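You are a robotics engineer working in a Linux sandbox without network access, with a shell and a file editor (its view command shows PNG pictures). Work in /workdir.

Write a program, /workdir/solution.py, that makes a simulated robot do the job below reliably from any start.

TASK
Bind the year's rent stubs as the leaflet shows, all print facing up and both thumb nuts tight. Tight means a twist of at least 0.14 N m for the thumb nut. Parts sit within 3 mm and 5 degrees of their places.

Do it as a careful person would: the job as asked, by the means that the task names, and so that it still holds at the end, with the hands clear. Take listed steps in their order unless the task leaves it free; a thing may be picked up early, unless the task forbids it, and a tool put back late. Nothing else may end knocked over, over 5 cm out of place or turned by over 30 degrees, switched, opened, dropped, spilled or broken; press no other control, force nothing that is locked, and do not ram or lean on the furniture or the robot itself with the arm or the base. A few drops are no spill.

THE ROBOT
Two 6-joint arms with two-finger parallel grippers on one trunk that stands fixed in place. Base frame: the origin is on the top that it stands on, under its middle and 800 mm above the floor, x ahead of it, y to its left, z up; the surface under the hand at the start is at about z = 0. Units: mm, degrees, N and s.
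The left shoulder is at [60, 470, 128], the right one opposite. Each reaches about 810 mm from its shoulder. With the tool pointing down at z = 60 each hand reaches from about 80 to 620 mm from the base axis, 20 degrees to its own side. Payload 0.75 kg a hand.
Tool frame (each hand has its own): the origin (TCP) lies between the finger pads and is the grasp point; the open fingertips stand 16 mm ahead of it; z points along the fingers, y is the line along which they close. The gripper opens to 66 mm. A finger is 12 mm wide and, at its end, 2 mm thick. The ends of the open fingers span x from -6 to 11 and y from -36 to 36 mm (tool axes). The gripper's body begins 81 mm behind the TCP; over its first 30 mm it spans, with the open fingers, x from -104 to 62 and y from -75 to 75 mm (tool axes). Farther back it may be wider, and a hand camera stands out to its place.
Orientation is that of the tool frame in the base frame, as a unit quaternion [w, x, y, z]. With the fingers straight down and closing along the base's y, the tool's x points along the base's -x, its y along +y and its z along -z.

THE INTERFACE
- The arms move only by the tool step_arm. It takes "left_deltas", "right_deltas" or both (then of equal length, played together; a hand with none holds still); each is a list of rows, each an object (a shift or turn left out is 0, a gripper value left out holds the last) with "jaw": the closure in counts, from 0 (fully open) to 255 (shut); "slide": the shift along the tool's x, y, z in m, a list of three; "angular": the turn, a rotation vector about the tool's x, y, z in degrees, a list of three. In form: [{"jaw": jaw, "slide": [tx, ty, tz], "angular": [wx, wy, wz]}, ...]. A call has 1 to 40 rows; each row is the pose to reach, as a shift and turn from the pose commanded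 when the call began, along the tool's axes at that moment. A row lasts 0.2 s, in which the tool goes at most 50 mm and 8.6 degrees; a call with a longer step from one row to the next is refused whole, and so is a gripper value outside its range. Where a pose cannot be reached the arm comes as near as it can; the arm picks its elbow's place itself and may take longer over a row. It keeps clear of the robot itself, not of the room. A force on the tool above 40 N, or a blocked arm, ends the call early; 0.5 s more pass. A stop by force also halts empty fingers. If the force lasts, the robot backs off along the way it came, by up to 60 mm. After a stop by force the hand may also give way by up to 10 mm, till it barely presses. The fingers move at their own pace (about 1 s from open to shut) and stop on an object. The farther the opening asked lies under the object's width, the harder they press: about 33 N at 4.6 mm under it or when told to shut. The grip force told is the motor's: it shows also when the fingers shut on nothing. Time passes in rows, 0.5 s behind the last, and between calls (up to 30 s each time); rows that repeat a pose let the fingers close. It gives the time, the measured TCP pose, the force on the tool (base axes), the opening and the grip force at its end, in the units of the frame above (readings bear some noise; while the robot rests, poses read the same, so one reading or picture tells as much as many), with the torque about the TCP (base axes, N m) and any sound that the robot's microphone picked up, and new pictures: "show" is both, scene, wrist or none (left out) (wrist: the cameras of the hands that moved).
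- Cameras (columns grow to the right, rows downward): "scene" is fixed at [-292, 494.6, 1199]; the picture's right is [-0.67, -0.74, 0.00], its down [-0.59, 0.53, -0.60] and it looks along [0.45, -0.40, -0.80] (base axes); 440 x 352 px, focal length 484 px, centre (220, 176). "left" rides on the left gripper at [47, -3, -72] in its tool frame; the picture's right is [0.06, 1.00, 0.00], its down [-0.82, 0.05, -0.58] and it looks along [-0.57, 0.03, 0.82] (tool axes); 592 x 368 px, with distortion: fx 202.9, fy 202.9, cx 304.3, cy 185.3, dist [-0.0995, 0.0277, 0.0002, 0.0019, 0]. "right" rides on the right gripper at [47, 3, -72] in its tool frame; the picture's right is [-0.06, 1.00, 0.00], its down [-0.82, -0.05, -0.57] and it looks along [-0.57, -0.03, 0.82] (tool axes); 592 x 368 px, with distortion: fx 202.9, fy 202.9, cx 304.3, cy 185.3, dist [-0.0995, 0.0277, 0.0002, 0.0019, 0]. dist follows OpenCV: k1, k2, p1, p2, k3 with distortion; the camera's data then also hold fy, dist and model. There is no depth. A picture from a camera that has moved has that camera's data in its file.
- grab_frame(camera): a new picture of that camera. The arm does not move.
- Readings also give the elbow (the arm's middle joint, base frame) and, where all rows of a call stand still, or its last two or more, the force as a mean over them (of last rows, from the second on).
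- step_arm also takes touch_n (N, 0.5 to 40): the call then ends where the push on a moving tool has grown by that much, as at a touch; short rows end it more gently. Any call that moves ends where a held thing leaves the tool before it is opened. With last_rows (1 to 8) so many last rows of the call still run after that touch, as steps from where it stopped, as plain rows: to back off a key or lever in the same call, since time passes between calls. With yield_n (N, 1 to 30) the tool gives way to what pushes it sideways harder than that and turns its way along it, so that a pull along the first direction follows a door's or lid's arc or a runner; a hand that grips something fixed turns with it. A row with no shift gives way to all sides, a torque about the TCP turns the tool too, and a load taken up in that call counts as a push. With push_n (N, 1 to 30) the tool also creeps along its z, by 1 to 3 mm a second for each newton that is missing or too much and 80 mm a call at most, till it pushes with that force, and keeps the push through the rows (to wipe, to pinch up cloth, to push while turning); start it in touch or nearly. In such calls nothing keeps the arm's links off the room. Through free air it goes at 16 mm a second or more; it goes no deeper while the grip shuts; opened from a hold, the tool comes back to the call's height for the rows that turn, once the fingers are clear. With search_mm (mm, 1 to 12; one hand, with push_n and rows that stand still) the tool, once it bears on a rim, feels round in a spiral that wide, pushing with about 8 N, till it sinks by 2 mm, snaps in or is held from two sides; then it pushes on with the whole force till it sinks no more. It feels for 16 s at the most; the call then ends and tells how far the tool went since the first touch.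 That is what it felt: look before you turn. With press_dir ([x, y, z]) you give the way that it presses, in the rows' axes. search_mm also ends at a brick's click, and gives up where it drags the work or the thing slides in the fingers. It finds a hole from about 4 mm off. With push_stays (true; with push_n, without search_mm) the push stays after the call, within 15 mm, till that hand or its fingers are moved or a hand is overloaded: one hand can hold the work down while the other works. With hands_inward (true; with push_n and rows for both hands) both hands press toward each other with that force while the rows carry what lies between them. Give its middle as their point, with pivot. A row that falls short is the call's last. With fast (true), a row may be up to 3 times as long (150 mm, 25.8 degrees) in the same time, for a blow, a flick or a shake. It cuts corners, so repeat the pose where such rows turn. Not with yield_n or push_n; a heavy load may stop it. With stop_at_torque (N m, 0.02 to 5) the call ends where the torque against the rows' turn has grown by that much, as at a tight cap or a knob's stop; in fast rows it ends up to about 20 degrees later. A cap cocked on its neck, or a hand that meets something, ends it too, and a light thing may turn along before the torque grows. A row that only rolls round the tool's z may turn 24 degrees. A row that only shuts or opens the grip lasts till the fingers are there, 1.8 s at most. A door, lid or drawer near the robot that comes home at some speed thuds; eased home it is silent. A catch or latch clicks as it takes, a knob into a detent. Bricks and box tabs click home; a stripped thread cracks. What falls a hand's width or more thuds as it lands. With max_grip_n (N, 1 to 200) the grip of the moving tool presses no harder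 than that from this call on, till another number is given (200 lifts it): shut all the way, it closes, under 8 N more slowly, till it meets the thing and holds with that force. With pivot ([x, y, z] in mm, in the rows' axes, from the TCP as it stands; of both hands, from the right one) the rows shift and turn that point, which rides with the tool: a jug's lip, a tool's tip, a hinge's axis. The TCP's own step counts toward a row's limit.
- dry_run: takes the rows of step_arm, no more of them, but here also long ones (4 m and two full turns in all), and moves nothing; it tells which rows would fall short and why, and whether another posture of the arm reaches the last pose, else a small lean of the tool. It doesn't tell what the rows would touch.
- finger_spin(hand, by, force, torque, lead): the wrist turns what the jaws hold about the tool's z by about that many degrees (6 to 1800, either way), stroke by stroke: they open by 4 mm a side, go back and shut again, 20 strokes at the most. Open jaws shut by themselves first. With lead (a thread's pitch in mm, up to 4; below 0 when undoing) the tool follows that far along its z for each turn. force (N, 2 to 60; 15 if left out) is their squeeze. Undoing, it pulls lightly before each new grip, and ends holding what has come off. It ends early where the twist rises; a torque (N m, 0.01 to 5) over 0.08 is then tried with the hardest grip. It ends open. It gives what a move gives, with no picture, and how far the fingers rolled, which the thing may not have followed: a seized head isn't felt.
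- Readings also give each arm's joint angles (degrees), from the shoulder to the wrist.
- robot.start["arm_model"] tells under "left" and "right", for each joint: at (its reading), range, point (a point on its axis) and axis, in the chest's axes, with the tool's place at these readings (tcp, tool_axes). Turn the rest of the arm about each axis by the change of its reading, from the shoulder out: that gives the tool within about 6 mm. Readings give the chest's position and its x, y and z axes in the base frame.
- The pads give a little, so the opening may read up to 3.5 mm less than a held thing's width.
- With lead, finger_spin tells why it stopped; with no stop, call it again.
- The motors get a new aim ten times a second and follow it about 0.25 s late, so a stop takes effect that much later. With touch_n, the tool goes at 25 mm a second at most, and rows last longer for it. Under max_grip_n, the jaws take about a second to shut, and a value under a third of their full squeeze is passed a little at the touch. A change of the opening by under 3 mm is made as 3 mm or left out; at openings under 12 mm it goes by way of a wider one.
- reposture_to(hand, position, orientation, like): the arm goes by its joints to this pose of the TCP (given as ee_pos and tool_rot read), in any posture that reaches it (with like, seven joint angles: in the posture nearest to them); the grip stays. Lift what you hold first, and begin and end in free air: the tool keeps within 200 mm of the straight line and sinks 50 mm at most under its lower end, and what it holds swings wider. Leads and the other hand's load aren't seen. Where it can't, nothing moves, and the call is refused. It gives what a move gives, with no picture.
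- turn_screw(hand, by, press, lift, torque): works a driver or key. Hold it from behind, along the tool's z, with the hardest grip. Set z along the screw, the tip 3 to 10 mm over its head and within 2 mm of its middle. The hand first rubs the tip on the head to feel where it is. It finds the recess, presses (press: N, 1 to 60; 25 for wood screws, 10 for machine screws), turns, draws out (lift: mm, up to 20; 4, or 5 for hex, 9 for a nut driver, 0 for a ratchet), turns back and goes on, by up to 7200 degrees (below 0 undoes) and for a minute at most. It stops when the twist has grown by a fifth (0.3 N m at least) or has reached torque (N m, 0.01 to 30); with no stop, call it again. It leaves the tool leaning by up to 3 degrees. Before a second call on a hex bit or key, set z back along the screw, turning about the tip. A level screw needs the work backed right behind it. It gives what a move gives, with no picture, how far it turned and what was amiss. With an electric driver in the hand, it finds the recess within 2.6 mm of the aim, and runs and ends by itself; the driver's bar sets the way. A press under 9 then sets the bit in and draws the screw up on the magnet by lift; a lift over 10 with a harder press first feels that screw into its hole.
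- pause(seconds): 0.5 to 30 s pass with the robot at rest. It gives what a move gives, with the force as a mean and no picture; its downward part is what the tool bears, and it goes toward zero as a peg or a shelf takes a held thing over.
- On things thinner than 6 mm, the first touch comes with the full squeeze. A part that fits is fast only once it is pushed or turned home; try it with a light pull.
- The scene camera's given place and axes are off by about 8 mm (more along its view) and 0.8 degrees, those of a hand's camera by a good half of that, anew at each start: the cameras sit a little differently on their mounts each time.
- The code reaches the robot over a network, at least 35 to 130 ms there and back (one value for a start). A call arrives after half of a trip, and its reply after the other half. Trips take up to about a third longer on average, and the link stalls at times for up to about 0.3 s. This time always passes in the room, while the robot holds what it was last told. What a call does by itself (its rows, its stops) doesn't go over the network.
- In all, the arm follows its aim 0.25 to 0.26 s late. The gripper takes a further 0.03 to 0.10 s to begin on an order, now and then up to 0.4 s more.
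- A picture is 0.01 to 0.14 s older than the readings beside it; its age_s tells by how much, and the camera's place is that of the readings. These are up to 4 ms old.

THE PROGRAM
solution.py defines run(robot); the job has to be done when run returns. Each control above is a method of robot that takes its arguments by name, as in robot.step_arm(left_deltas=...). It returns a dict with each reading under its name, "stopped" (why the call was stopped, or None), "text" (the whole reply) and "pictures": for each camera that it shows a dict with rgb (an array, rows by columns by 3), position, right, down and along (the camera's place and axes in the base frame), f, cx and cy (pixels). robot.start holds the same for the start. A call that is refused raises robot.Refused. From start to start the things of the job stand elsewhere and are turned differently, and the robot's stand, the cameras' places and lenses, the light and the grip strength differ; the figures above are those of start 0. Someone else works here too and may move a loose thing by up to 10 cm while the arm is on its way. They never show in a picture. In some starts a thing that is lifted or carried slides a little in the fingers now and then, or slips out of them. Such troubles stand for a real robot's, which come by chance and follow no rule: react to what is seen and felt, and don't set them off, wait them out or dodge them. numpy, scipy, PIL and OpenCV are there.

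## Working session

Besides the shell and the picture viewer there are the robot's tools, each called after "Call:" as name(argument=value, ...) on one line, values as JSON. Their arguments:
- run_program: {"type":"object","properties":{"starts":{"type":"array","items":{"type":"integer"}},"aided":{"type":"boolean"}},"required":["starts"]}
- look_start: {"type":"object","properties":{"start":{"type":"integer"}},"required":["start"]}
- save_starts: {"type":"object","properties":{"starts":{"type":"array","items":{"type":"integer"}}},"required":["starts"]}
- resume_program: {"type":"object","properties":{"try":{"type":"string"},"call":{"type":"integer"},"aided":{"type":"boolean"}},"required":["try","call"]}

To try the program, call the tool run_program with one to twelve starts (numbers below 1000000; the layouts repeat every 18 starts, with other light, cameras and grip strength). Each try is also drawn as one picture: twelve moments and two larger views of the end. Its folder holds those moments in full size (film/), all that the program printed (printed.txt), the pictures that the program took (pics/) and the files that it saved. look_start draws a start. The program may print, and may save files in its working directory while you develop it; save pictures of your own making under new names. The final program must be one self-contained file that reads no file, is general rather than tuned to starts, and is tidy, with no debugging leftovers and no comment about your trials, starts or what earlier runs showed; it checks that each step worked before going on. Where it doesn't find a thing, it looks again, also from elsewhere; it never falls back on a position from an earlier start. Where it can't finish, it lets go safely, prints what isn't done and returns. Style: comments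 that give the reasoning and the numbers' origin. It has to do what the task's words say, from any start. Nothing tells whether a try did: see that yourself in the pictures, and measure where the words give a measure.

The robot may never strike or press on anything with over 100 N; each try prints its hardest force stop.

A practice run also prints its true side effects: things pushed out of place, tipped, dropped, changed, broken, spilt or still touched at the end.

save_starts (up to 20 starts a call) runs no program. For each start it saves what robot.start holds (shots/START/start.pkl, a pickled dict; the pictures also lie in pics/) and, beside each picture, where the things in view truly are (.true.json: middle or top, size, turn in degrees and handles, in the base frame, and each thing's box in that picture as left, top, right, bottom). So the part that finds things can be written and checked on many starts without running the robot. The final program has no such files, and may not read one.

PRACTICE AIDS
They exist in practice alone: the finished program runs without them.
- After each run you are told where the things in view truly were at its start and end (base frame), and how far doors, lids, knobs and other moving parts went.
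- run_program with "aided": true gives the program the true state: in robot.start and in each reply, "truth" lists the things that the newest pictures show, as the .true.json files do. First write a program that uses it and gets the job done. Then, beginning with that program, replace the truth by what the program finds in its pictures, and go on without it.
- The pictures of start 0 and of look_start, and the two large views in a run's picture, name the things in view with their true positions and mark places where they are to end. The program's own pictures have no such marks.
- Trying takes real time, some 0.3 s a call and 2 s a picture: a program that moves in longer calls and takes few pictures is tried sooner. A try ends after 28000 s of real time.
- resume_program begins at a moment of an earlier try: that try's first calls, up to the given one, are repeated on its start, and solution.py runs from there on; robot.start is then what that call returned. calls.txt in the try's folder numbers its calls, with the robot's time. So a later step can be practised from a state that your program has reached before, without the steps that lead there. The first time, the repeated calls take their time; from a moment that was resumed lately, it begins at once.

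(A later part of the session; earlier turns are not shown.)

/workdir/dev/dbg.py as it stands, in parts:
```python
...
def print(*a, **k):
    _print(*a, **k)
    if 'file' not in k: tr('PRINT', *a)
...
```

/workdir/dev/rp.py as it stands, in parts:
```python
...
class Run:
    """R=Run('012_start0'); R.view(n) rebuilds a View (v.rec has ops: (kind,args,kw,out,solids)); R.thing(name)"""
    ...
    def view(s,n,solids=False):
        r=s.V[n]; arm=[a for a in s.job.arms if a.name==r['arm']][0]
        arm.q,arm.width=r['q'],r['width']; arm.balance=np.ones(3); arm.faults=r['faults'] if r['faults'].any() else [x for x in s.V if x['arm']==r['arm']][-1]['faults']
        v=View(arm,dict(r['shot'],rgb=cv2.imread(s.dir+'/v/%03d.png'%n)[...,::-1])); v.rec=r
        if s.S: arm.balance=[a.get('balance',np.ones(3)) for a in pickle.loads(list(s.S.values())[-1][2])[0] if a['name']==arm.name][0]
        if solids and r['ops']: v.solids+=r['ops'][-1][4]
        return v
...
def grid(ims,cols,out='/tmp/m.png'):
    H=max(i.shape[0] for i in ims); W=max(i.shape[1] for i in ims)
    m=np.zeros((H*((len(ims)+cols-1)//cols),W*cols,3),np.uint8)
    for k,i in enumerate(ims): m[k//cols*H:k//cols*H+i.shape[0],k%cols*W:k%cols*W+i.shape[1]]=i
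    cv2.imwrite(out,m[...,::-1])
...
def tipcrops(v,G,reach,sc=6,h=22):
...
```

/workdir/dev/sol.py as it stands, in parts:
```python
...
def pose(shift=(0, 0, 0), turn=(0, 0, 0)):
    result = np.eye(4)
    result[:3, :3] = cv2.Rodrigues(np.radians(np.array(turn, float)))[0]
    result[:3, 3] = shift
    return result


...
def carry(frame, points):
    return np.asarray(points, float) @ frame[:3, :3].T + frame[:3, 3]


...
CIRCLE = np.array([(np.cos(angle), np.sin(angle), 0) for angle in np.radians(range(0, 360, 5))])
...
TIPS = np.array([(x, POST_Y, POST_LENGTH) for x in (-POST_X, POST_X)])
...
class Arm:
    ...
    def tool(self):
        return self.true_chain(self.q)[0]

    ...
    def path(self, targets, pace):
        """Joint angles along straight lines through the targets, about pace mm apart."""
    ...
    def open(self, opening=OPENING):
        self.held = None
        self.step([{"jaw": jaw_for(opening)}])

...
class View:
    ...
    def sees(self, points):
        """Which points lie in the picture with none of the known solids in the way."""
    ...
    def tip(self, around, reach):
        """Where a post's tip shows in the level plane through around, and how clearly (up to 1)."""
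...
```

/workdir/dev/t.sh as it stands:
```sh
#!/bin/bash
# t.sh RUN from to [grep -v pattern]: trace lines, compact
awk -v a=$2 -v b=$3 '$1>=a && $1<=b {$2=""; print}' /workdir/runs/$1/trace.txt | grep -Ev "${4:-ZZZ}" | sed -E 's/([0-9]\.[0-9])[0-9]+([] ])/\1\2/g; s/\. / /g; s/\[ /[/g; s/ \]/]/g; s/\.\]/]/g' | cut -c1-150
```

```bash
cd /workdir && grep -n "== add" runs/046_start64/trace.txt | tail -2; c=$(grep "== add" runs/046_start64/trace.txt | tail -1 | awk '{print $1}'); dev/t.sh 046_start64 $c 999 | cut -c1-135 | head -120
```

```text
284: 254  420.9 == add ['blue divider']
312: 276  451.9 == add ['cover']
276  move r [220 -300 180] err [0.2 -0.2 0.2 0.1 -0.1 0.2] F [2.7, 3.3, 1.2] w 65.9
276  == add ['cover']
276  == take ['right', 'cover']
277  move r [254 -251 72] err [0.4 0.2 -0.7 -0.1 0.0 0.1] F [0.7, 0.9, 2.5] w 65.9
278  SPOT v76 cover True [253.6 -242.8 17.7] yaw -84 tilt [0 1] share 0.92
278  CHOICE (array([0 , -0 , 9.5, 0 , 0 , 180]), array([-0., -0., 0]))
280  move r [253 -243 39] err [1.2 -0.5 -0.2 -0.1 0.0 -0.1] F [0.1, 0.3, 3.7] w 62.0
281  move r [253 -243 27] err [0.0 0.0 -1.1 -0.1 0.1 -0.2] F [2.0, -0.4, 2.8] w 62.0
282  shut 51.1 19.3
283  move r [253 -243 57] err [1.1 1.3 -0.4 0.1 -0.1 -0.0] F [0.9, 0.2, -4.0] w 51.1
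284  v77 fit cover z 49.8 d [-0.0 0.3 0.5 -0.9 0.1 0.0] share 0.96
284  == thread ['right', 'cover', <itertools.cycle object at 0x7fe5e2509100>]
285  move r [150 -110 113] err [-0.6 -1.4 -0.3 -0.3 0.0 -0.1] F [-0.1, -1.1, 1.6] w 51.1
286  v78 fit cover z 105.6 d [-0.0 0.0 -0.0 -0.1 -0.1 0.0] share 0.99
286  v78 posts None [0 0.6]
286  == find ['right', 'blue divider']
287  move r [232 -237 220] err [-0.0 1.4 0.7 -0.1 0 0.3] F [0.5, 0.5, -3.2] w 51.1
288  v79 search blue divider [204.4 -48.6 -84] match 0.81
289  move r [153 -113 113] err [1.7 0.3 0.7 -0.0 -0.0 0.1] F [1.3, 0.4, 2.7] w 51.1
290  v80 fit cover z 99.8 d [0.0 0.1 -6.8 1.1 -3 -0.1] share 0.99
290  v80 posts None [0 0.6]
290  == find ['right', 'blue divider']
291  move r [234 -239 220] err [0.1 0.6 -1.0 -0.1 0.0 -0.0] F [0.4, 0.8, -4.6] w 51.1
292  v81 search blue divider [206.4 -62.6 96] match 0.78
293  move r [155 -127 113] err [1.1 0.3 -0.5 0.0 -0.0 -0.3] F [-0.3, 0.1, 1.8] w 51.1
294  v82 fit cover z 98.5 d [-0.0 0 -0.0 0.0 0.0 0.0] share 0.99
294  v82 posts None [0 0.1]
294  == find ['right', 'blue divider']
295  move r [236 -253 220] err [-0.1 -0.2 0.7 0.1 -0.1 -0.1] F [-0.7, -0.3, -3.0] w 51.1
296  v83 search blue divider [204.4 -52.6 96] match 0.74
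297  TEXT step_arm heard: thud | stopped in row 17 (right hand): the held thing left the tool; the commanded pose is now the measured o
298  == find ['right', 'cover']
299  move r [184 -165 157] err [0 0 0 0 0 0] F [-0.6, 0.5, 0.2] w 60.3
301  move r [165 -165 220] err [-0.6 0.6 0.2 0.1 -0.0 -0.1] F [0.9, 0.8, -4.2] w 65.9
302  v84 search cover [178.4 -122.6 -78] match 0.22
302  v84 search cover [193.0 -170.8 -90] match 0.74
302  == take ['right', 'cover']
303  move r [193 -179 72] err [0.5 -0.0 -0.9 -0.1 -0.1 -0.1] F [-0.4, 0.7, 2.5] w 65.9
304  SPOT v85 cover True [192.5 -172.9 18.8] yaw -87 tilt [-15 1] share 0.90
305  move r [193 -195 69] err [0.2 -0.2 0.9 0.0 0.1 -0.2] F [-0.3, 0.2, 3.0] w 65.9
306  SPOT v86 cover True [192.6 -172.9 19.3] yaw -87 tilt [-15 1] share 0.95
306  CHOICE (array([0 , 0 , 9.5, 0 , 0 , 180]), array([-0., -0., 0]))
308  move r [193 -179 40] err [-0.6 0.2 0.1 0.0 0.1 0.2] F [0.4, 0.3, 3.2] w 62.0
309  move r [193 -177 35] err [0.7 0.0 0.9 0.0 0.0 -0.1] F [1.1, 0.1, 2.8] w 62.0
310  move r [193 -177 33] err [1.0 -0.3 -0 -0.0 -0.1 -0.0] F [0.6, 0.4, 2.6] w 62.0
311  move r [193 -176 31] err [0.5 0.3 0.6 0.0 -0.2 0.0] F [1.0, -0.3, 3.3] w 62.0
312  move r [193 -175 29] err [0.0 -0.7 0.0 0 -0.1 0.0] F [0.6, 0.5, 2.7] w 62.0
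313  shut 51.1 17.9
314  move r [193 -175 59] err [-0.9 -0.8 -2.1 -0.3 0.2 0.1] F [0.4, 0.7, -8.9] w 51.1
315  v87 fit cover z 46.9 d [0.1 0.3 -0.4 -1.0 -3.1 0.1] share 0.95
315  == thread ['right', 'cover', <itertools.cycle object at 0x7fe5e2509100>]
316  move r [153 -117 113] err [-0.5 -0.4 -0.1 -0.0 0.1 -0.1] F [0.6, 0.5, 3.8] w 51.1
317  v88 fit cover z 101.5 d [0.2 0.3 -1.3 0.2 -0.7 -0.7] share 0.04
317  v88 fit cover z 99.7 d [0.0 0.0 -3.1 -0.4 -34.5 -0.1] share 0.82
317  v88 posts None [0 0]
317  == find ['right', 'blue divider']
318  move r [234 -243 220] err [-0.6 -0.3 1 0 -0.2 -0.1] F [-0.2, 1.2, -4.0] w 51.1
319  v89 search blue divider [176.4 -42.6 84] match 0.47
320  move r [210 -200 220] err [-0.7 -0.2 -1.2 -0.1 0.2 -0.0] F [-2.6, -5.9, -2.5] w 51.1
321  v90 search blue divider [174 -26 -108] match 0.72
322  move r [101 -64 113] err [0.0 0.2 1.0 0.3 0.0 -0.0] F [0.7, 1.2, 2.5] w 51.1
323  v91 fit cover z 100.8 d [-0.1 0.0 -0.0 -0.2 0.1 -0.0] share 0.97
323  v91 posts None [0 0]
323  == find ['right', 'blue divider']
324  move r [204 -216 220] err [0.3 0.0 -0.3 0.0 -0.1 -0.1] F [0.4, 1.6, -3.0] w 51.1
325  v92 search blue divider [172 -30 -108] match 0.72
326  move r [99 -68 113] err [0.0 0.1 0.6 0.1 0.0 0.1] F [0.5, 0.5, 1.6] w 51.1
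327  v93 fit cover z 100.5 d [0.0 -0.0 0.0 0.0 0.0 -0] share 0.96
327  v93 posts None [0 0]
327  == find ['right', 'blue divider']
328  move r [202 -220 220] err [-1.0 -0.0 -0.1 0.1 -0.1 0.2] F [0.5, 0.1, -3.6] w 51.1
329  v94 search blue divider [172 -30 -108] match 0.73
330  move r [99 -68 113] err [0.2 -0.5 0.4 -0.0 0.0 -0.0] F [0.0, 0.2, 2.4] w 51.1
331  v95 fit cover z 100.3 d [0.0 0.0 -0.0 -0.0 -0.0 0] share 0.96
331  v95 posts None [0 0]
331  == find ['right', 'blue divider']
332  move r [202 -220 220] err [0.1 0.6 0.5 0.2 0.0 0.3] F [0.4, 1.2, -2.2] w 51.1
333  v96 search blue divider [172 -30 -108] match 0.73
334  move r [99 -68 113] err [-0.2 0.1 -0.7 -0.0 -0.2 -0.2] F [0.2, 0.8, 3.2] w 51.1
335  v97 fit cover z 99.1 d [-0.0 -0.0 -0.0 0.0 0.0 0.0] share 0.97
335  v97 posts None [0 0]
335  == find ['right', 'blue divider']
336  move r [202 -220 220] err [-0.8 -0.1 -0.3 -0.1 0.0 0.0] F [0.0, -0.7, -3.5] w 51.1
337  v98 search blue divider [172 -30 -108] match 0.72
338  move r [99 -68 113] err [-0.3 0.2 -0.5 -0.0 -0.0 0.0] F [0.1, 0.7, 2.4] w 51.1
339  v99 fit cover z 93.3 d [-3.4 0.1 -4.9 1.9 -4.4 -0.5] share 0.98
339  v99 posts None [0 0.1]
339  == find ['right', 'blue divider']
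340  move r [202 -220 220] err [-0.7 0.8 0.1 -0 -0.0 0.1] F [0.2, 1.0, -3.8] w 51.1
341  v100 search blue divider [172 -28 -108] match 0.73
342  move r [99 -66 113] err [0.4 -0.1 0.5 0.0 0.0 -0.0] F [0.1, 0.4, 3.2] w 51.1
343  v101 fit cover z 94.6 d [0.1 0.0 0.1 -0.1 -0.0 0.0] share 0.96
343  v101 posts None [0 0.1]
343  == find ['right', 'blue divider']
344  move r [202 -218 220] err [-0.2 0.2 -0.0 -0 0.2 -0.0] F [-0.5, 0.6, -4.0] w 51.1
345  v102 search blue divider [172 -30 -108] match 0.73
346  move r [99 -68 113] err [1.0 -0.7 -0.4 0.0 0.0 -0.0] F [-0.2, 0.1, 3.3] w 51.1
347  v103 fit cover z 93.5 d [-0.1 -0.0 -0.0 -0.0 0.0 -0.0] share 0.98
347  v103 posts None [0 0.1]
347  == find ['right', 'blue divider']
348  move r [202 -220 220] err [-0.0 1.1 -0.6 0.0 0.0 0.0] F [-0.1, 1.2, -3.1] w 51.1
349  v104 search blue divider [172 -30 -108] match 0.73
350  move r [99 -68 113] err [-0.2 -1.2 -0.2 -0.0 -0.2 0.1] F [0.6, -0.6, 2.1] w 51.1
351  v105 fit cover z 93.6 d [-0.0 -0.0 -0.0 0.0 0.0 0.0] share 0.95
351  v105 posts None [0 0.1]
351  == find ['right', 'blue divider']
352  move r [202 -220 220] err [0.7 -0.3 0.0 0.2 0.0 0.0] F [-0.5, 0.7, -2.1] w 51.1
353  v106 search blue divider [172 -30 -108] match 0.73
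354  move r [99 -68 113] err [-0.0 0.7 0.4 -0.1 -0.0 -0.0] F [0.1, 0.7, 3.0] w 51.1
355  v107 fit cover z 94.3 d [-0 0.0 -0.0 -0.0 -0.0 -0.0] share 0.97
355  v107 posts None [0 0.1]
355  == find ['right', 'blue divider']
356  move r [202 -220 220] err [0.0 -0.4 1.1 0.1 0.1 0.0] F [-0.7, 1.6, -3.7] w 51.1
357  v108 search blue divider [172 -30 -108] match 0.73
357  == put_back ['right']
358  move r [193 -189 54] err [0.7 0.0 -2.3 -0.2 -0.1 -0.1] F [0.6, 0.3, 3.4] w 51.1
359  move r [193 -189 31] err [-0.3 -0.1 -0.2 -0.1 -0.1 0.1] F [-0.3, 1.6, 4.1] w 51.1
360  == find ['right', 'cover']
361  move r [173 -173 220] err [0.0 -0.4 0.2 0.1 0.1 -0.2] F [-1.3, -5.4, -4.0] w 65.9
362  v109 search cover [236 -44 96] match 0.16
```

View /workdir/runs/046_start64/film.png

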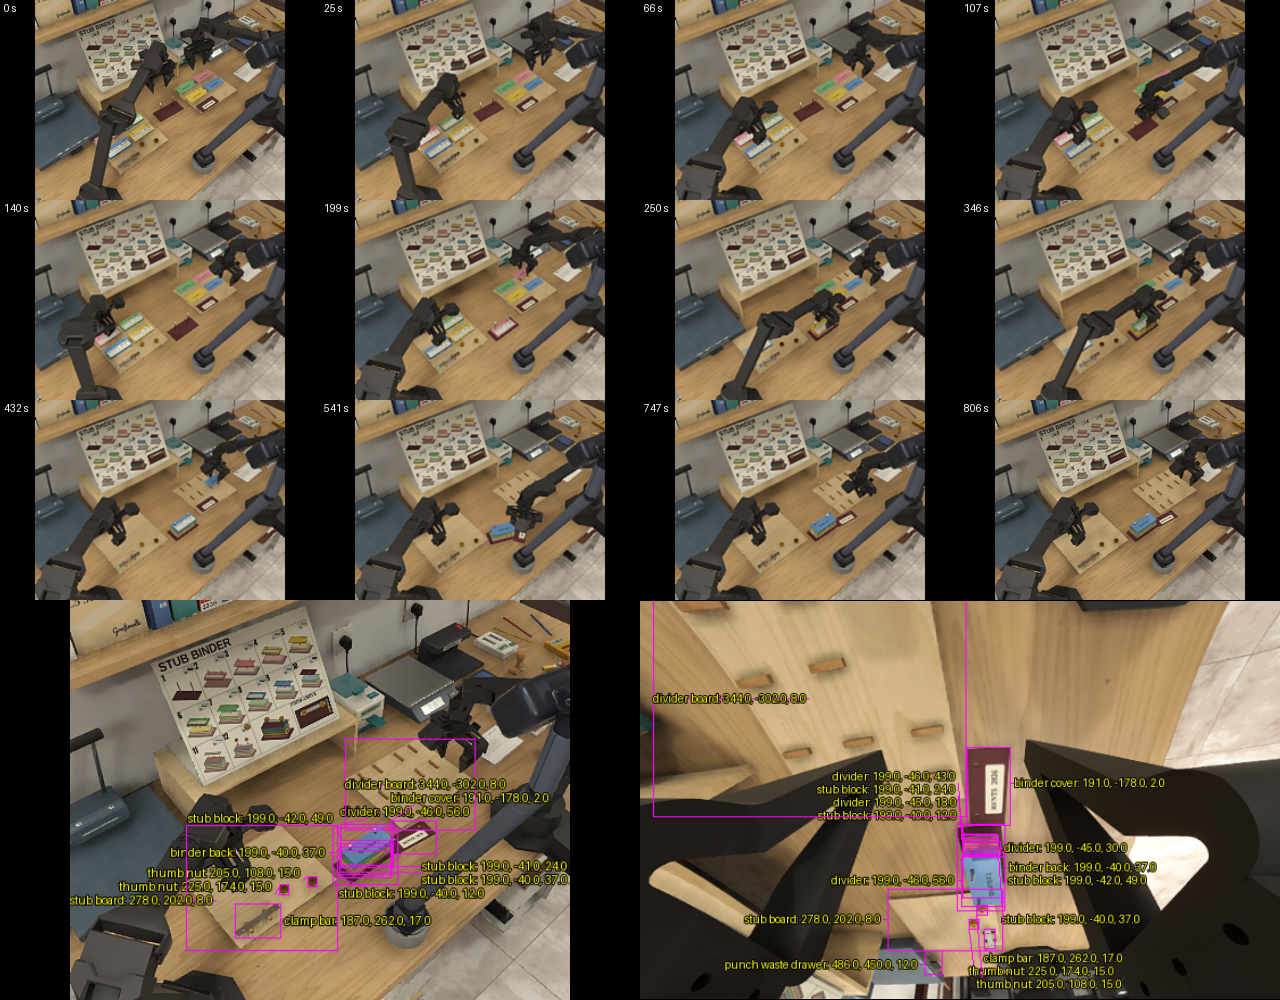

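```bash
cd /workdir && dev/t.sh 046_start64 254 275 "move" | cut -c1-135; dev/t.sh 046_start64 360 999 "search" | cut -c1-135 | grep -Ev "^[0-9]+  move" | head -70; python dev/rp.py 046_start64 2 1 75 78 79 80 88 90
```

```text
254  == add ['blue divider']
254  == take ['right', 'blue divider']
256  SPOT v70 blue divider True [349.8 -370.6 17.0] yaw -84 tilt [-0 -0] share 1.00
256  CHOICE (array([0 , 0 , 10.9, 0 , -0 , 180]), array([0., -0., 0]))
260  shut 51.4 9.6
262  v71 fit blue divider z 47.7 d [-0.3 0.3 -0.2 -0.2 -0.3 0.1] share 0.95
262  == thread ['right', 'blue divider', <itertools.cycle object at 0x7fe5e25a8a00>]
264  v72 fit blue divider z 103.0 d [-0.1 0.0 0.0 -0.2 -0.0 0.0] share 0.92
264  v72 posts [2.7 0.0 -0.1] [0.4 0.6]
268  v73 fit blue divider z 72.7 d [0.0 -0 -0.0 0.0 -0.0 -0.0] share 0.95
268  SUNK blue divider 3.8
270  v74 fit blue divider z 68.5 d [0.0 0 0.0 -0.0 0.0 0] share 0.95
270  SUNK blue divider 8.0
275  v75 fit blue divider z 56.8 d [0.7 0.2 0.3 -0.0 0.2 0.3] share 1.00
275  INPLACE blue divider 1
360  == find ['right', 'cover']
363  == fetch_binder []
365  v110 posts [-6.0 -1.4 1.7] [0.4 0.6]
368  shut 51.7 12.4
372  v111 posts [-3.3 -3.9 -1.1] [0.4 0.6]
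373  == take ['right', 'cover']
375  SPOT v112 cover True [192.6 -179.9 3.3] yaw -91 tilt [0 0] share 0.92
377  SPOT v113 cover True [192.8 -180.1 3.0] yaw -91 tilt [0 0] share 0.92
377  CHOICE (array([0 , 0 , 9.5, 0 , -0 , 180]), array([-0., 0., 0]))
382  SPOT v114 cover True [192.3 -180.1 2.6] yaw -91 tilt [1 2] share 0.87
382  CHOICE (array([-12 , 0 , 9.5, 0 , 0 , 180]), array([-0., 0., 0]))
388  SPOT v115 cover True [192.6 -179.9 3.1] yaw -91 tilt [0 0] share 0.91
388  CHOICE (array([12 , 0 , 9.5, 0 , -0 , 180]), array([-0., 0., 0]))
393  SPOT v116 cover True [192.7 -179.9 3] yaw -91 tilt [0 0] share 0.92
393  CHOICE (array([2.78, 0 , 9.78, 15.69, -0 , 179.3]), array([-0.41, -30 , 0]))
393  == shift ['right', 'cover']
398  SPOT v117 cover True [192.4 -179.9 2.9] yaw -91 tilt [0 4] share 0.79
398  CHOICE (array([-2.78, -0 , 9.78, -0 , -10 , -0]), array([-9.93, 28.31, 0]))
398  == push_along ['right', 'cover']
400  TEXT step_arm stopped in row 7 (right hand): the force on the tool passed its limit at 50 N (the readings are from after the stop)
404  SPOT v118 cover True [192.6 -180.3 3.0] yaw -91 tilt [-0 0] share 0.93
406  SPOT v119 cover True [192.8 -179.8 3.0] yaw -91 tilt [0 0] share 0.87
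406  CHOICE (array([0 , -0 , 9.5, 0 , -0 , 180]), array([-0., 0., 0]))
411  SPOT v120 cover True [192.6 -180.3 3.1] yaw -91 tilt [0 0] share 0.92
411  CHOICE (array([-12 , 0 , 9.5, 0 , -0 , 180]), array([-0., 0., 0]))
416  SPOT v121 cover True [192.6 -180 3.1] yaw -91 tilt [0 0] share 0.92
416  CHOICE (array([12 , 0 , 9.5, 0 , -0 , 180]), array([-0., 0., 0]))
421  SPOT v122 cover True [192.3 -179.9 2.7] yaw -91 tilt [0 3] share 0.87
421  CHOICE (array([2.78, 0 , 9.78, 15.69, -0 , 179.3]), array([-8.47, -28.78, 0]))
421  == shift ['right', 'cover']
426  SPOT v123 cover True [192.8 -179.9 3.0] yaw -91 tilt [0 0] share 0.92
426  CHOICE (array([-2.78, 0 , 9.78, -0 , -10 , -0]), array([0.26, 30 , 0]))
426  == push_along ['right', 'cover']
428  TEXT step_arm stopped in row 7 (right hand): the force on the tool passed its limit at 48 N (the readings are from after the stop)
432  SPOT v124 cover True [192.6 -180.5 2.9] yaw -91 tilt [-0 1] share 0.91
434  SPOT v125 cover True [192.5 -180.0 3.0] yaw -91 tilt [0 0] share 0.76
434  CHOICE (array([0 , 0 , 9.5, 0 , -0 , 180]), array([-0., 0., 0]))
439  SPOT v126 cover True [192.7 -180.2 2.8] yaw -91 tilt [0 0] share 0.92
439  CHOICE (array([-12 , 0 , 9.5, 0 , 0 , 180]), array([-0., 0., 0]))
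444  SPOT v127 cover True [192.6 -180.1 3.1] yaw -91 tilt [0 0] share 0.92
444  CHOICE (array([12 , 0 , 9.5, 0 , 0 , 180]), array([-0., 0., 0]))
449  SPOT v128 cover True [192.8 -180.2 3.1] yaw -91 tilt [0 0] share 0.92
449  CHOICE (array([2.78, -0 , 9.78, 15.69, -0 , 179.3]), array([-0.49, -30 , 0]))
449  == shift ['right', 'cover']
454  SPOT v129 cover True [192.8 -179.8 3.5] yaw -91 tilt [0 0] share 0.92
454  CHOICE (array([-2.78, 0 , 9.78, -0 , -10 , -0]), array([0.26, 30 , 0]))
454  == push_along ['right', 'cover']
457  TEXT step_arm stopped in row 7 (right hand): the force on the tool passed its limit at 44 N (the readings are from after the stop)
461  SPOT v130 cover True [192.7 -180.4 2.8] yaw -91 tilt [-0 1] share 0.88
463  SPOT v131 cover True [192.6 -180.3 2.9] yaw -91 tilt [0 0] share 0.91
463  CHOICE (array([-0 , -0 , 9.5, 0 , -0 , 180]), array([-0., 0., 0]))
466  PRINT Stopped: the cover couldn't be picked up Not done: cover, clamp bar, right thumb nut, left thumb nut, tightening the thumb n
466  == give_up []
472  PRINT cpu 39
```

View /tmp/m.png

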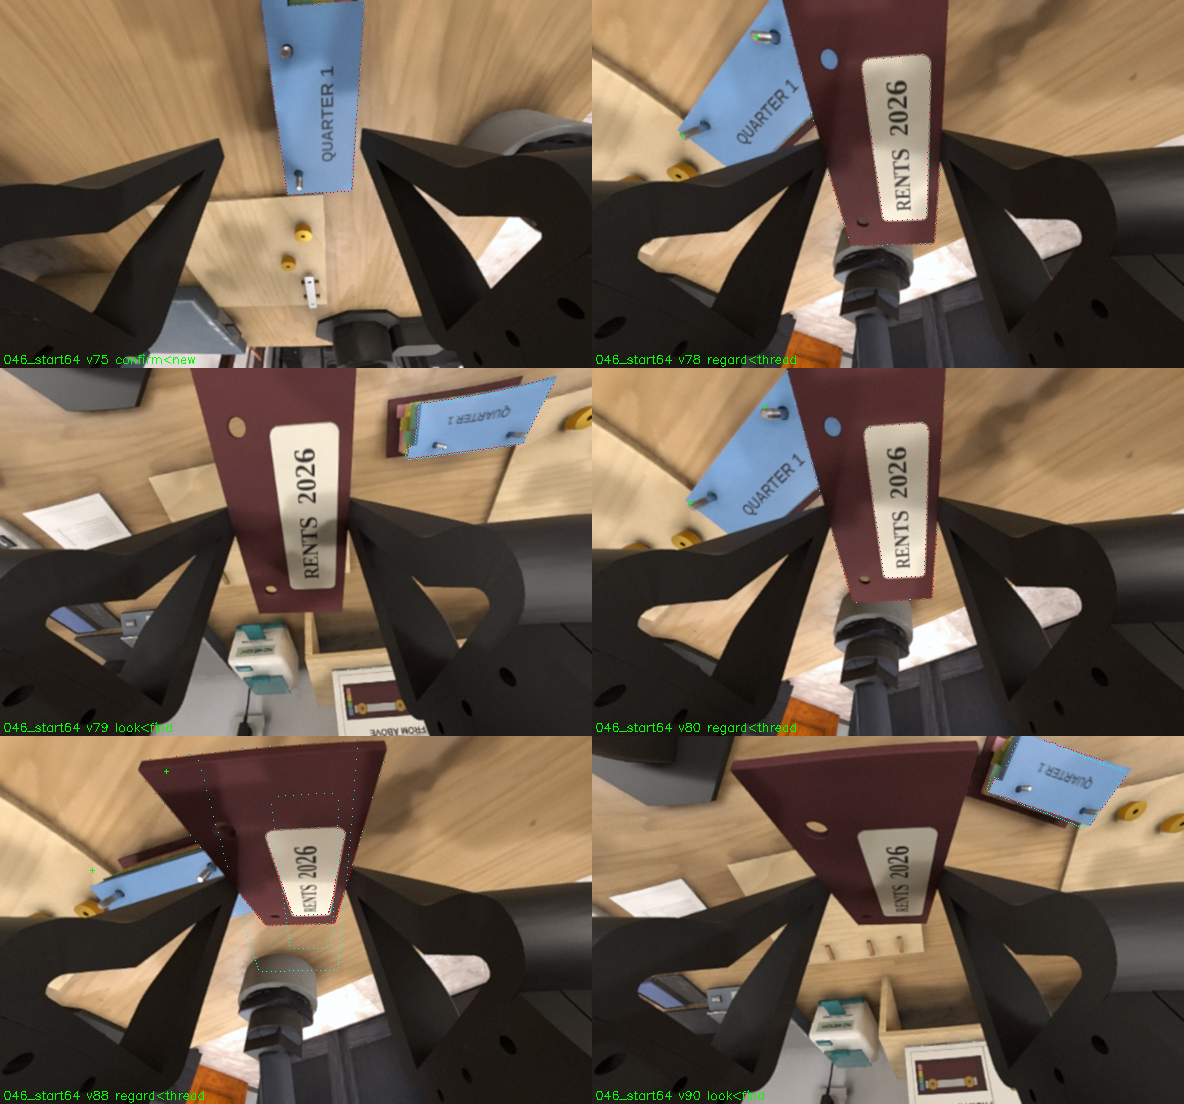

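```bash
cd /workdir && ls runs | wc -l; for r in runs/04[0-6]_*; do [ -f $r/trace.txt ] || continue; awk -v r=$(basename $r) '/== add/{part=$0; sub(/.*add/,"",part)} /== tighten/{part="tight"} /held thing left/ && part!="tight"{d=1; printf "%s %s c%s: ", r, part, $1} d && /SPOT|REST|INPLACE.* 1/{ $1="";$2=""; print; d=0} END{if(d)print "none"}' $r/trace.txt; done | cut -c1-170; echo; grep -c "posts None" runs/04[2-6]_*/trace.txt | grep -v ":0"
```

```text
132
042_start51  ['green stub block'] c206:   SPOT v56 green stub block True [176.21 6.46 43.18] yaw -105 tilt [ 0. -0.] share 1.00
042_start51  ['blue divider'] c317:   INPLACE blue divider 1
043_start43  ['blue divider'] c269:   SPOT v75 blue divider True [ 171.21 -142.51 15.74] yaw -37 tilt [ 9. -11.] share 1.00
043_start43  ['blue divider'] c287:   SPOT v77 blue divider True [ 146.35 -128.43 12.63] yaw -36 tilt [9. 2.] share 0.65
044_start43  ['right thumb nut'] c355:   REST v92 0 [223.95 196.96 18.85 0. ] from [221.98 196.73 17. ] 0.78
044_start47  ['yellow stub block'] c137:   SPOT v41 yellow stub block True [287.42 210.94 19.04] yaw -88 tilt [-0. -0.] share 0.90
044_start50  ['yellow divider'] c180:   SPOT v49 yellow divider True [ 279.28 -151.3 20.19] yaw -60 tilt [0. 0.] share 0.99
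045_start56  ['left thumb nut'] c358:   REST v93 180 [186.15 202. 15.71 90. ] from [185.66 201.58 17. ] 0.77
045_start58  ['yellow stub block'] c136:   SPOT v44 yellow stub block True [144.83 48.11 19.51] yaw -89 tilt [ 1. 22.] share 0.77
045_start58  ['green stub block'] c214:   SPOT v61 green stub block True [204.31 138.12 19.23] yaw -149 tilt [0. 0.] share 1.00
045_start61  ['yellow divider'] c166:   SPOT v47 yellow divider True [ 225.97 -164.87 19.54] yaw -63 tilt [ 0. -0.] share 0.99
046_start64  ['cover'] c297:   SPOT v85 cover True [ 192.56 -172.93 18.89] yaw -87 tilt [-15. 1.] share 0.90
046_start67  ['pink stub block'] c86: none

runs/044_start52/trace.txt:4
runs/046_start64/trace.txt:13
```

```bash
cd /workdir && cat > /tmp/a.py <<'E'
import sys; sys.path.insert(0,'dev')
from rp import *
R=Run('046_start64')
ims=[]
for n in (72,78,80):
    v=R.view(n,True); G=[o for o in v.rec['ops'] if o[0]=='posts'][0][1][0]
    ims+=tipcrops(v,G,9,6,26)
    for t in carry(G,TIPS):
        p,c=v.tip(t,9); print(n,p-t,c, v.sees(p + np.array([(3, 0, 0), (-3, 0, 0), (0, 3, 0), (0, -3, 0)])))
grid(ims,4)
E
python /tmp/a.py
```

```text
72 [ 0.5 -3.   0. ] 0.4484521448612213 [ True  True  True  True]
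72 [ 0.25 -2.75  0.  ] 0.6701516509056091 [ True  True  True  True]
78 [-0.5   0.75  0.  ] 0.0 [ True False  True  True]
78 [0.25 0.5  0.  ] 0.625688910484314 [ True  True  True  True]
80 [-2.   0.5  0. ] 0.0 [ True False False  True]
80 [-2.    2.25  0.  ] 0.6490542888641357 [ True  True  True  True]
```

View /tmp/m.png

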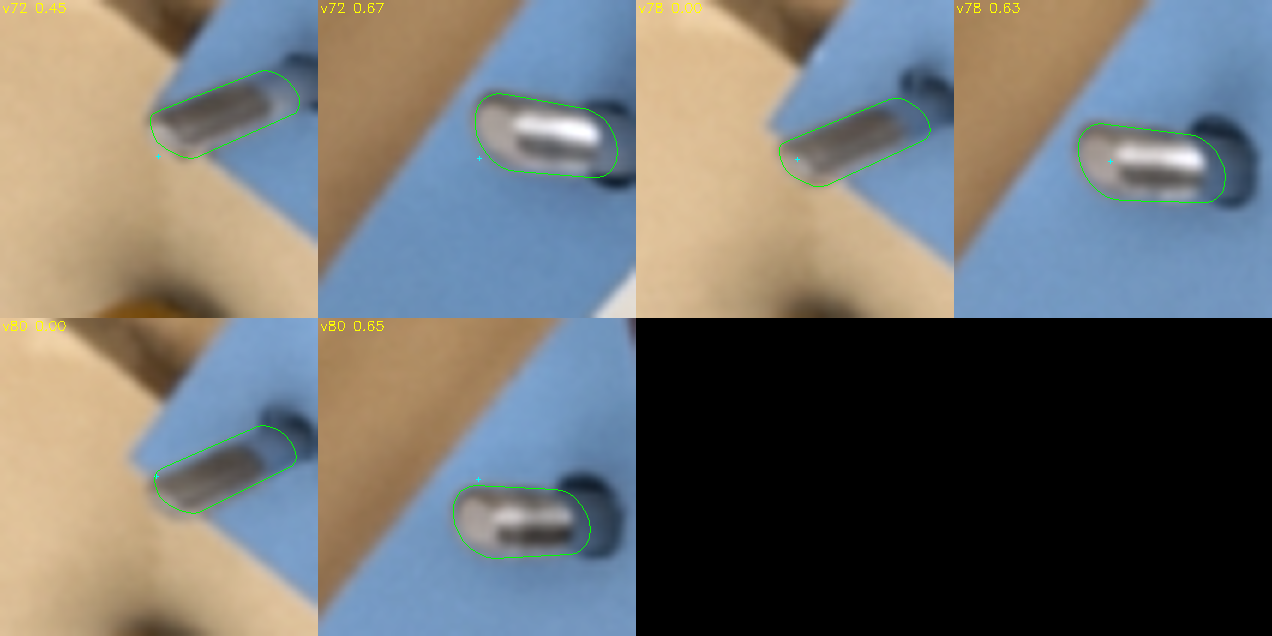

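```bash
cd /workdir && cat > /tmp/a.py <<'E'
import sys; sys.path.insert(0,'dev')
from rp import *
def mask(v):
    H,W=v.rgb.shape[:2]; u,w=np.meshgrid(np.arange(W),np.arange(H))
    K=np.array([[v.focal[0],0,v.centre[0]],[0,v.focal[1],v.centre[1]],[0,0,1]])
    r=cv2.undistortPoints(np.stack([u,w],-1).reshape(-1,1,2).astype(float),K,np.array(v.distortion)).reshape(H,W,2)
    P=carry(v.camera,np.dstack([r,np.ones((H,W))])*200)
    return v.sees(P)
if __name__=='__main__':
  ims=[]
  for run,n in (('046_start64',78),('046_start63',72),('046_start64',67),('046_start63',67)):
    R=Run(run); n=[k for k,x in enumerate(R.V) if k>=n and x['by']=='regard<thread'][0]
    v=R.view(n); m=mask(v); im=v.rgb.copy(); im[cv2.morphologyEx(m.astype(np.uint8),cv2.MORPH_GRADIENT,np.ones((2,2)))>0]=(0,255,0); ims.append(im)
    print(v.arm.name,v.arm.faults[13:],v.width)
  grid(ims,2)
E
python /tmp/a.py; grep -B3 -A3 "posts None" runs/044_start52/trace.txt | grep -v move | cut -c1-130 | head -30
```

```text
right [-8.82  5.65 -4.65 -0.45 -0.2  -0.09] 51.1
right [ 3.52  3.58  8.41 -0.18 -0.5  -0.1 ] 51.0
right [-8.82  5.65 -4.65 -0.45 -0.2  -0.09] 51.4
right [ 3.52  3.58  8.41 -0.18 -0.5  -0.1 ] 51.3
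 203  347.6 == thread ['right', 'green divider', <itertools.cycle object at 0x7f30c2e80380>]
 205  351.2 v57 fit green divider z 101.1 d [-0.13  0.03  0.   -0.07 -0.02  0.01] share 0.93
 205  351.2 v57 posts None [0.38 0.66]
 205  351.2 == find ['right', 'green stub block']
 207  357.3 v58 search green stub block [204.25  -6.54 -84.  ] match 0.87
 209  363.7 v59 fit green divider z 101.9 d [ 0.01 -0.01  0.04  0.   -0.03  0.03] share 0.94
 209  363.7 v59 posts None [0.36 0.68]
 209  363.7 == find ['right', 'green stub block']
 211  369.9 v60 search green stub block [206.25  -6.54 -84.  ] match 0.86
 213  376.4 v61 fit green divider z 102.2 d [-0.01 -0.   -0.04  0.01  0.03 -0.02] share 0.94
 213  376.4 v61 posts None [0.4 0.7]
 213  376.4 == find ['right', 'green stub block']
 215  382.6 v62 search green stub block [204.25  -6.54 -84.  ] match 0.84
 217  389.0 v63 fit green divider z 102.4 d [ 0.    0.01  0.05  0.01 -0.05  0.01] share 0.94
 217  389.0 v63 posts None [0.4  0.66]
 217  389.0 == find ['right', 'green stub block']
 219  395.3 v64 search green stub block [204.25  -6.54 -84.  ] match 0.86
```

View /tmp/m.png

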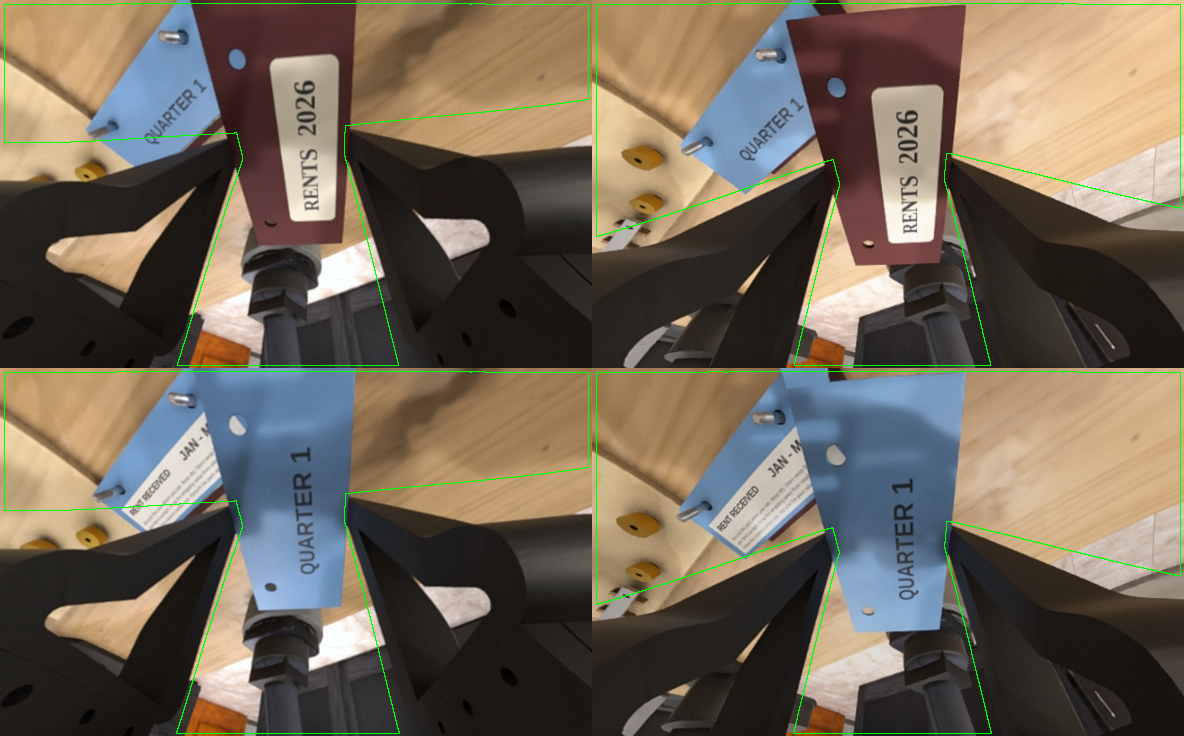

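```bash
cd /workdir && cat > dev/fing.py <<'E'
import sys,glob,os; sys.path.insert(0,'/workdir/dev')
from rp import *
D=[]
for d in sorted(glob.glob('runs/04[2-6]_*')):
    R=Run(os.path.basename(d))
    for arm in ('left','right'):
        for lo,hi in ((65,67),(50,52.5)):
            ns=[n for n,x in enumerate(R.V) if x['arm']==arm and lo<x['width']<hi and n>19 and x['held']!='cover'][:14]
            if len(ns)<6: continue
            ims=np.array([cv2.imread(R.dir+'/v/%03d.png'%n) for n in ns]).astype(np.float32)
            v=R.view(ns[-1])
            # finger: never colourful and never bright
            sat=(ims.max(-1)-ims.min(-1)); fin=((sat>38)|(ims.max(-1)>150)).sum(0)<2
            H,W=fin.shape; u,w=np.meshgrid(np.arange(6,W-6,4),np.arange(6,H-6,4))
            K=np.array([[v.focal[0],0,v.centre[0]],[0,v.focal[1],v.centre[1]],[0,0,1]])
            r=cv2.undistortPointsIter(np.stack([u,w],-1).reshape(-1,1,2).astype(float),K,np.array(v.distortion),None,None,(3,50,1e-6)).reshape(u.shape+(2,))
            M=v.arm.mount; rays=np.dstack([r,np.ones(u.shape)])@M[:3,:3].T
            D.append(dict(run=R.name,arm=arm,width=v.width,eye=M[:3,3],rays=rays,fin=fin[w,u],im=v.rgb[w,u]))
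pickle.dump(D,open('/tmp/fing.pkl','wb'))
print(len(D), np.std([d['eye'] for d in D],axis=0), np.min([d['eye'] for d in D],axis=0),np.max([d['eye'] for d in D],axis=0))
D.sort(key=lambda d:d['eye'][0])
grid([np.dstack([d['fin']*255]*3).astype(np.uint8) for d in D[::5]],8)
E
python dev/fing.py
```

```text
158 [3.54 3.67 4.81] [ 40.34  -8.81 -81.62] [ 55.29   8.15 -58.39]
```

View /tmp/m.png

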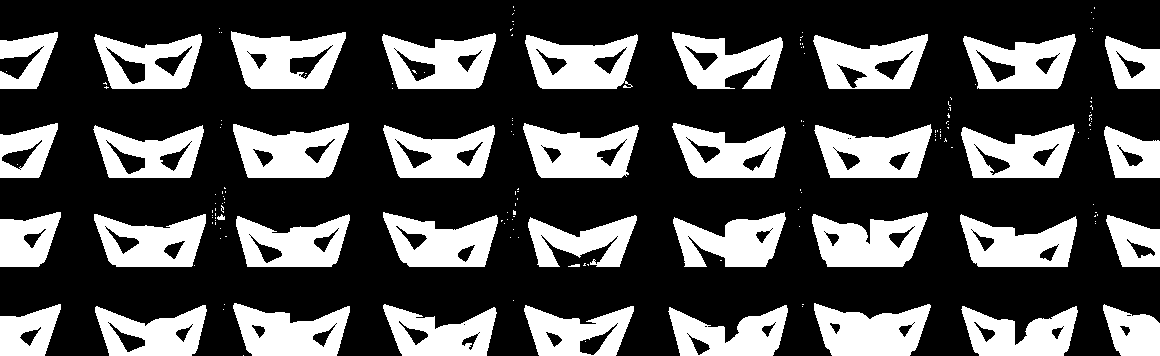

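```bash
cd /workdir && cat > dev/fing2.py <<'E'
import sys; sys.path.insert(0,'/workdir/dev')
from rp import *
from scipy.optimize import minimize
from scipy import ndimage as ni
D=pickle.load(open('/tmp/fing.pkl','rb')); D.sort(key=lambda d:d['eye'][0]+0.2*d['eye'][2])
for d in D:
    l,n=ni.label(ni.binary_opening(d['fin'],np.ones((2,2)))); k=np.argsort(-np.bincount(l.ravel())[1:])[:2]+1
    d['fin']=np.isin(l,k); d['full']=np.maximum.accumulate(d['fin'],0)
S=D[:12]+D[12:-12:4]+D[-12:]
def hid(d,solids):
    out=np.zeros(d['fin'].shape,bool)
    for w in solids:
        for s in (1,-1):
            so=(np.array(w,float)*(1,s,1,1))@inv(pose((0,s*d['width']/2,0)))
            slope=(d['rays'].reshape(-1,3)*300)@so[:,:3].T+1e-9; slope=slope.T.copy(); cut=-(so[:,:3]@d['eye']+so[:,3])[:,None]/slope
            out|=(np.where(slope<0,cut,0).max(0).clip(0)<np.where(slope>0,cut,1).min(0).clip(None,1)).reshape(out.shape)
    return out
old=[[(0,-1,0,0),(0,1,0.7,-16),(1,0.2,0.36,-16),(-1,0,0.15,-7),(0,0,1,-18)]]
def model(p):
    return [[(0,-1,0,0),(0,1,p[0]/10,-p[1]),(1,p[2]/10,p[3]/10,-p[4]),(-1,0,0.15,-7),(0,0,1,-18)],
            [(1,0,0,-p[5]),(0,-1,0,p[6]),(0,0,1,p[7])]]
def score(sol_,DD):
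    H=[hid(d,sol_) for d in DD]
    return np.array([[(d['fin']&~h).sum(),(h&~d['full']).sum()] for d,h in zip(DD,H)])
if __name__=='__main__':
    s=score(old,D); print('old',s.mean(0),s.max(0))
    p=np.array([4,11,0,1.5,10,21,25,48.])
    f=lambda p:(score(model(p),S)@(25,1)).mean()
    best=f(p)
    for step in (2,1,.5,.25):
        for it in range(6):
            imp=False
            for i in range(len(p)):
                for sg in (1,-1):
                    q=p.copy(); q[i]+=sg*step*(0.3 if i in (0,2,3) else 1); v=f(q)
                    if v<best: best,p,imp=v,q,True; break
            if not imp: break
        s=score(model(p),D); print(p,best,s.mean(0),s.max(0),flush=True)
    ims=[]
    for d in D[:4]+D[40::30]+D[-4:]:
        h=hid(d,model(p)); im=d['im'].copy(); im[h&~d['full']]=(0,255,0); im[d['fin']&~h]=(255,0,0); ims.append(cv2.resize(im,None,fx=2,fy=2,interpolation=0))
    grid(ims,4)
E
time python dev/fing2.py
```

```text
old [  8.09 494.48] [405 971]
[ 5.8 13.  -0.6  2.1 12.  11.  13.  36. ] 427.7413793103448 [  6.03 330.87] [220 525]
[ 6.4 11.  -0.6  2.1 12.   9.  11.  35. ] 406.2586206896552 [  5.78 316.01] [206 523]
[ 6.4 11.  -0.6  2.1 12.   9.  10.5 35.5] 406.13793103448273 [  5.78 315.89] [206 523]
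[ 6.55 11.25 -0.6   2.1  11.75  9.   10.75 35.5 ] 403.17241379310343 [  5.95 306.53] [206 521]
real	0m21.550s
user	0m15.846s
sys	0m5.624s
```

View /tmp/m.png

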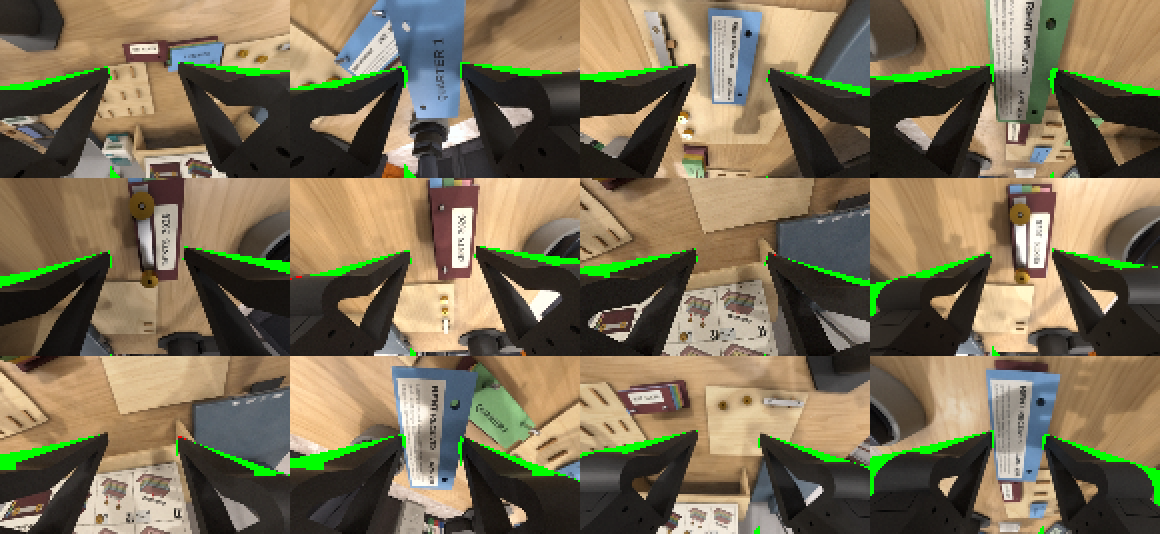

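```bash
cd /workdir && cat > /tmp/a.py <<'E'
import sys,glob,os; sys.path.insert(0,'dev')
from fing2 import *
for o,t in (((0,1,0.7,-16),(1,0.2,0.36,-16)),((0,1,0.7,-16),(1,-0.06,0.21,-12)),((0,1,0.7,-16),(1,-0.06,0.21,-13)),((0,1,0.7,-14),(1,0,0.24,-13)),((0,1,0.7,-14),(1,-0.05,0.2,-13)),((0,1,0.7,-14),(1,-0.1,0.17,-12))):
    s=score([[(0,-1,0,0),o,t,(-1,0,0.15,-7),(0,0,1,-18)]],D); print(o,t,s.mean(0),np.percentile(s,95,axis=0),s.max(0))
def margin(v,tip,wedge):
    v.solids=[np.array(wedge)*(1,s,1,1)@inv(v.tool@pose((0,s*v.width/2,0))) for s in (1,-1)]+v.rec['ops'][-1][4]
    return next((r for r in np.arange(0,20,.5) if not v.sees(tip+r*CIRCLE[::9]).all()),20)
new=[(0,-1,0,0),(0,1,0.7,-14),(1,-0.05,0.2,-13),(-1,0,0.15,-7),(0,0,1,-18)]
out=[]
for d in sorted(glob.glob('runs/04[2-6]_*')):
    R=Run(os.path.basename(d))
    for n,x in enumerate(R.V):
        o=[o for o in x['ops'] if o[0]=='posts']
        if o and o[-1][3] is not None and x['by']=='regard<thread':
            v=R.view(n); T=carry(o[-1][3],TIPS); T=T[np.argsort(norm(T-v.camera[:3,3],axis=1))]
            out.append([margin(v,T[0],old[0]),margin(v,T[1],old[0]),margin(v,T[0],new),margin(v,T[1],new)])
print(len(out)); print(np.percentile(out,(0,1,5,25,50),axis=0))
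E
python /tmp/a.py
```

```text
(0, 1, 0.7, -16) (1, 0.2, 0.36, -16) [  8.09 494.48] [  7.45 742.6 ] [405 971]
(0, 1, 0.7, -16) (1, -0.06, 0.21, -12) [  7.94 442.17] [  3.15 596.3 ] [405 682]
(0, 1, 0.7, -16) (1, -0.06, 0.21, -13) [  7.94 527.97] [  3.15 686.5 ] [405 771]
(0, 1, 0.7, -14) (1, 0, 0.24, -13) [  8.08 396.84] [  5.3 539.2] [408 623]
(0, 1, 0.7, -14) (1, -0.05, 0.2, -13) [  7.95 449.87] [  3.15 595.45] [405 677]
(0, 1, 0.7, -14) (1, -0.1, 0.17, -12) [  7.96 431.73] [  3.15 577.3 ] [405 655]
447
[[ 6.5   5.5   6.5  16.  ]
 [ 8.    6.    8.   18.23]
 [ 9.5  10.15  9.5  19.5 ]
 [12.5  20.   12.5  20.  ]
 [15.   20.   15.   20.  ]]
```

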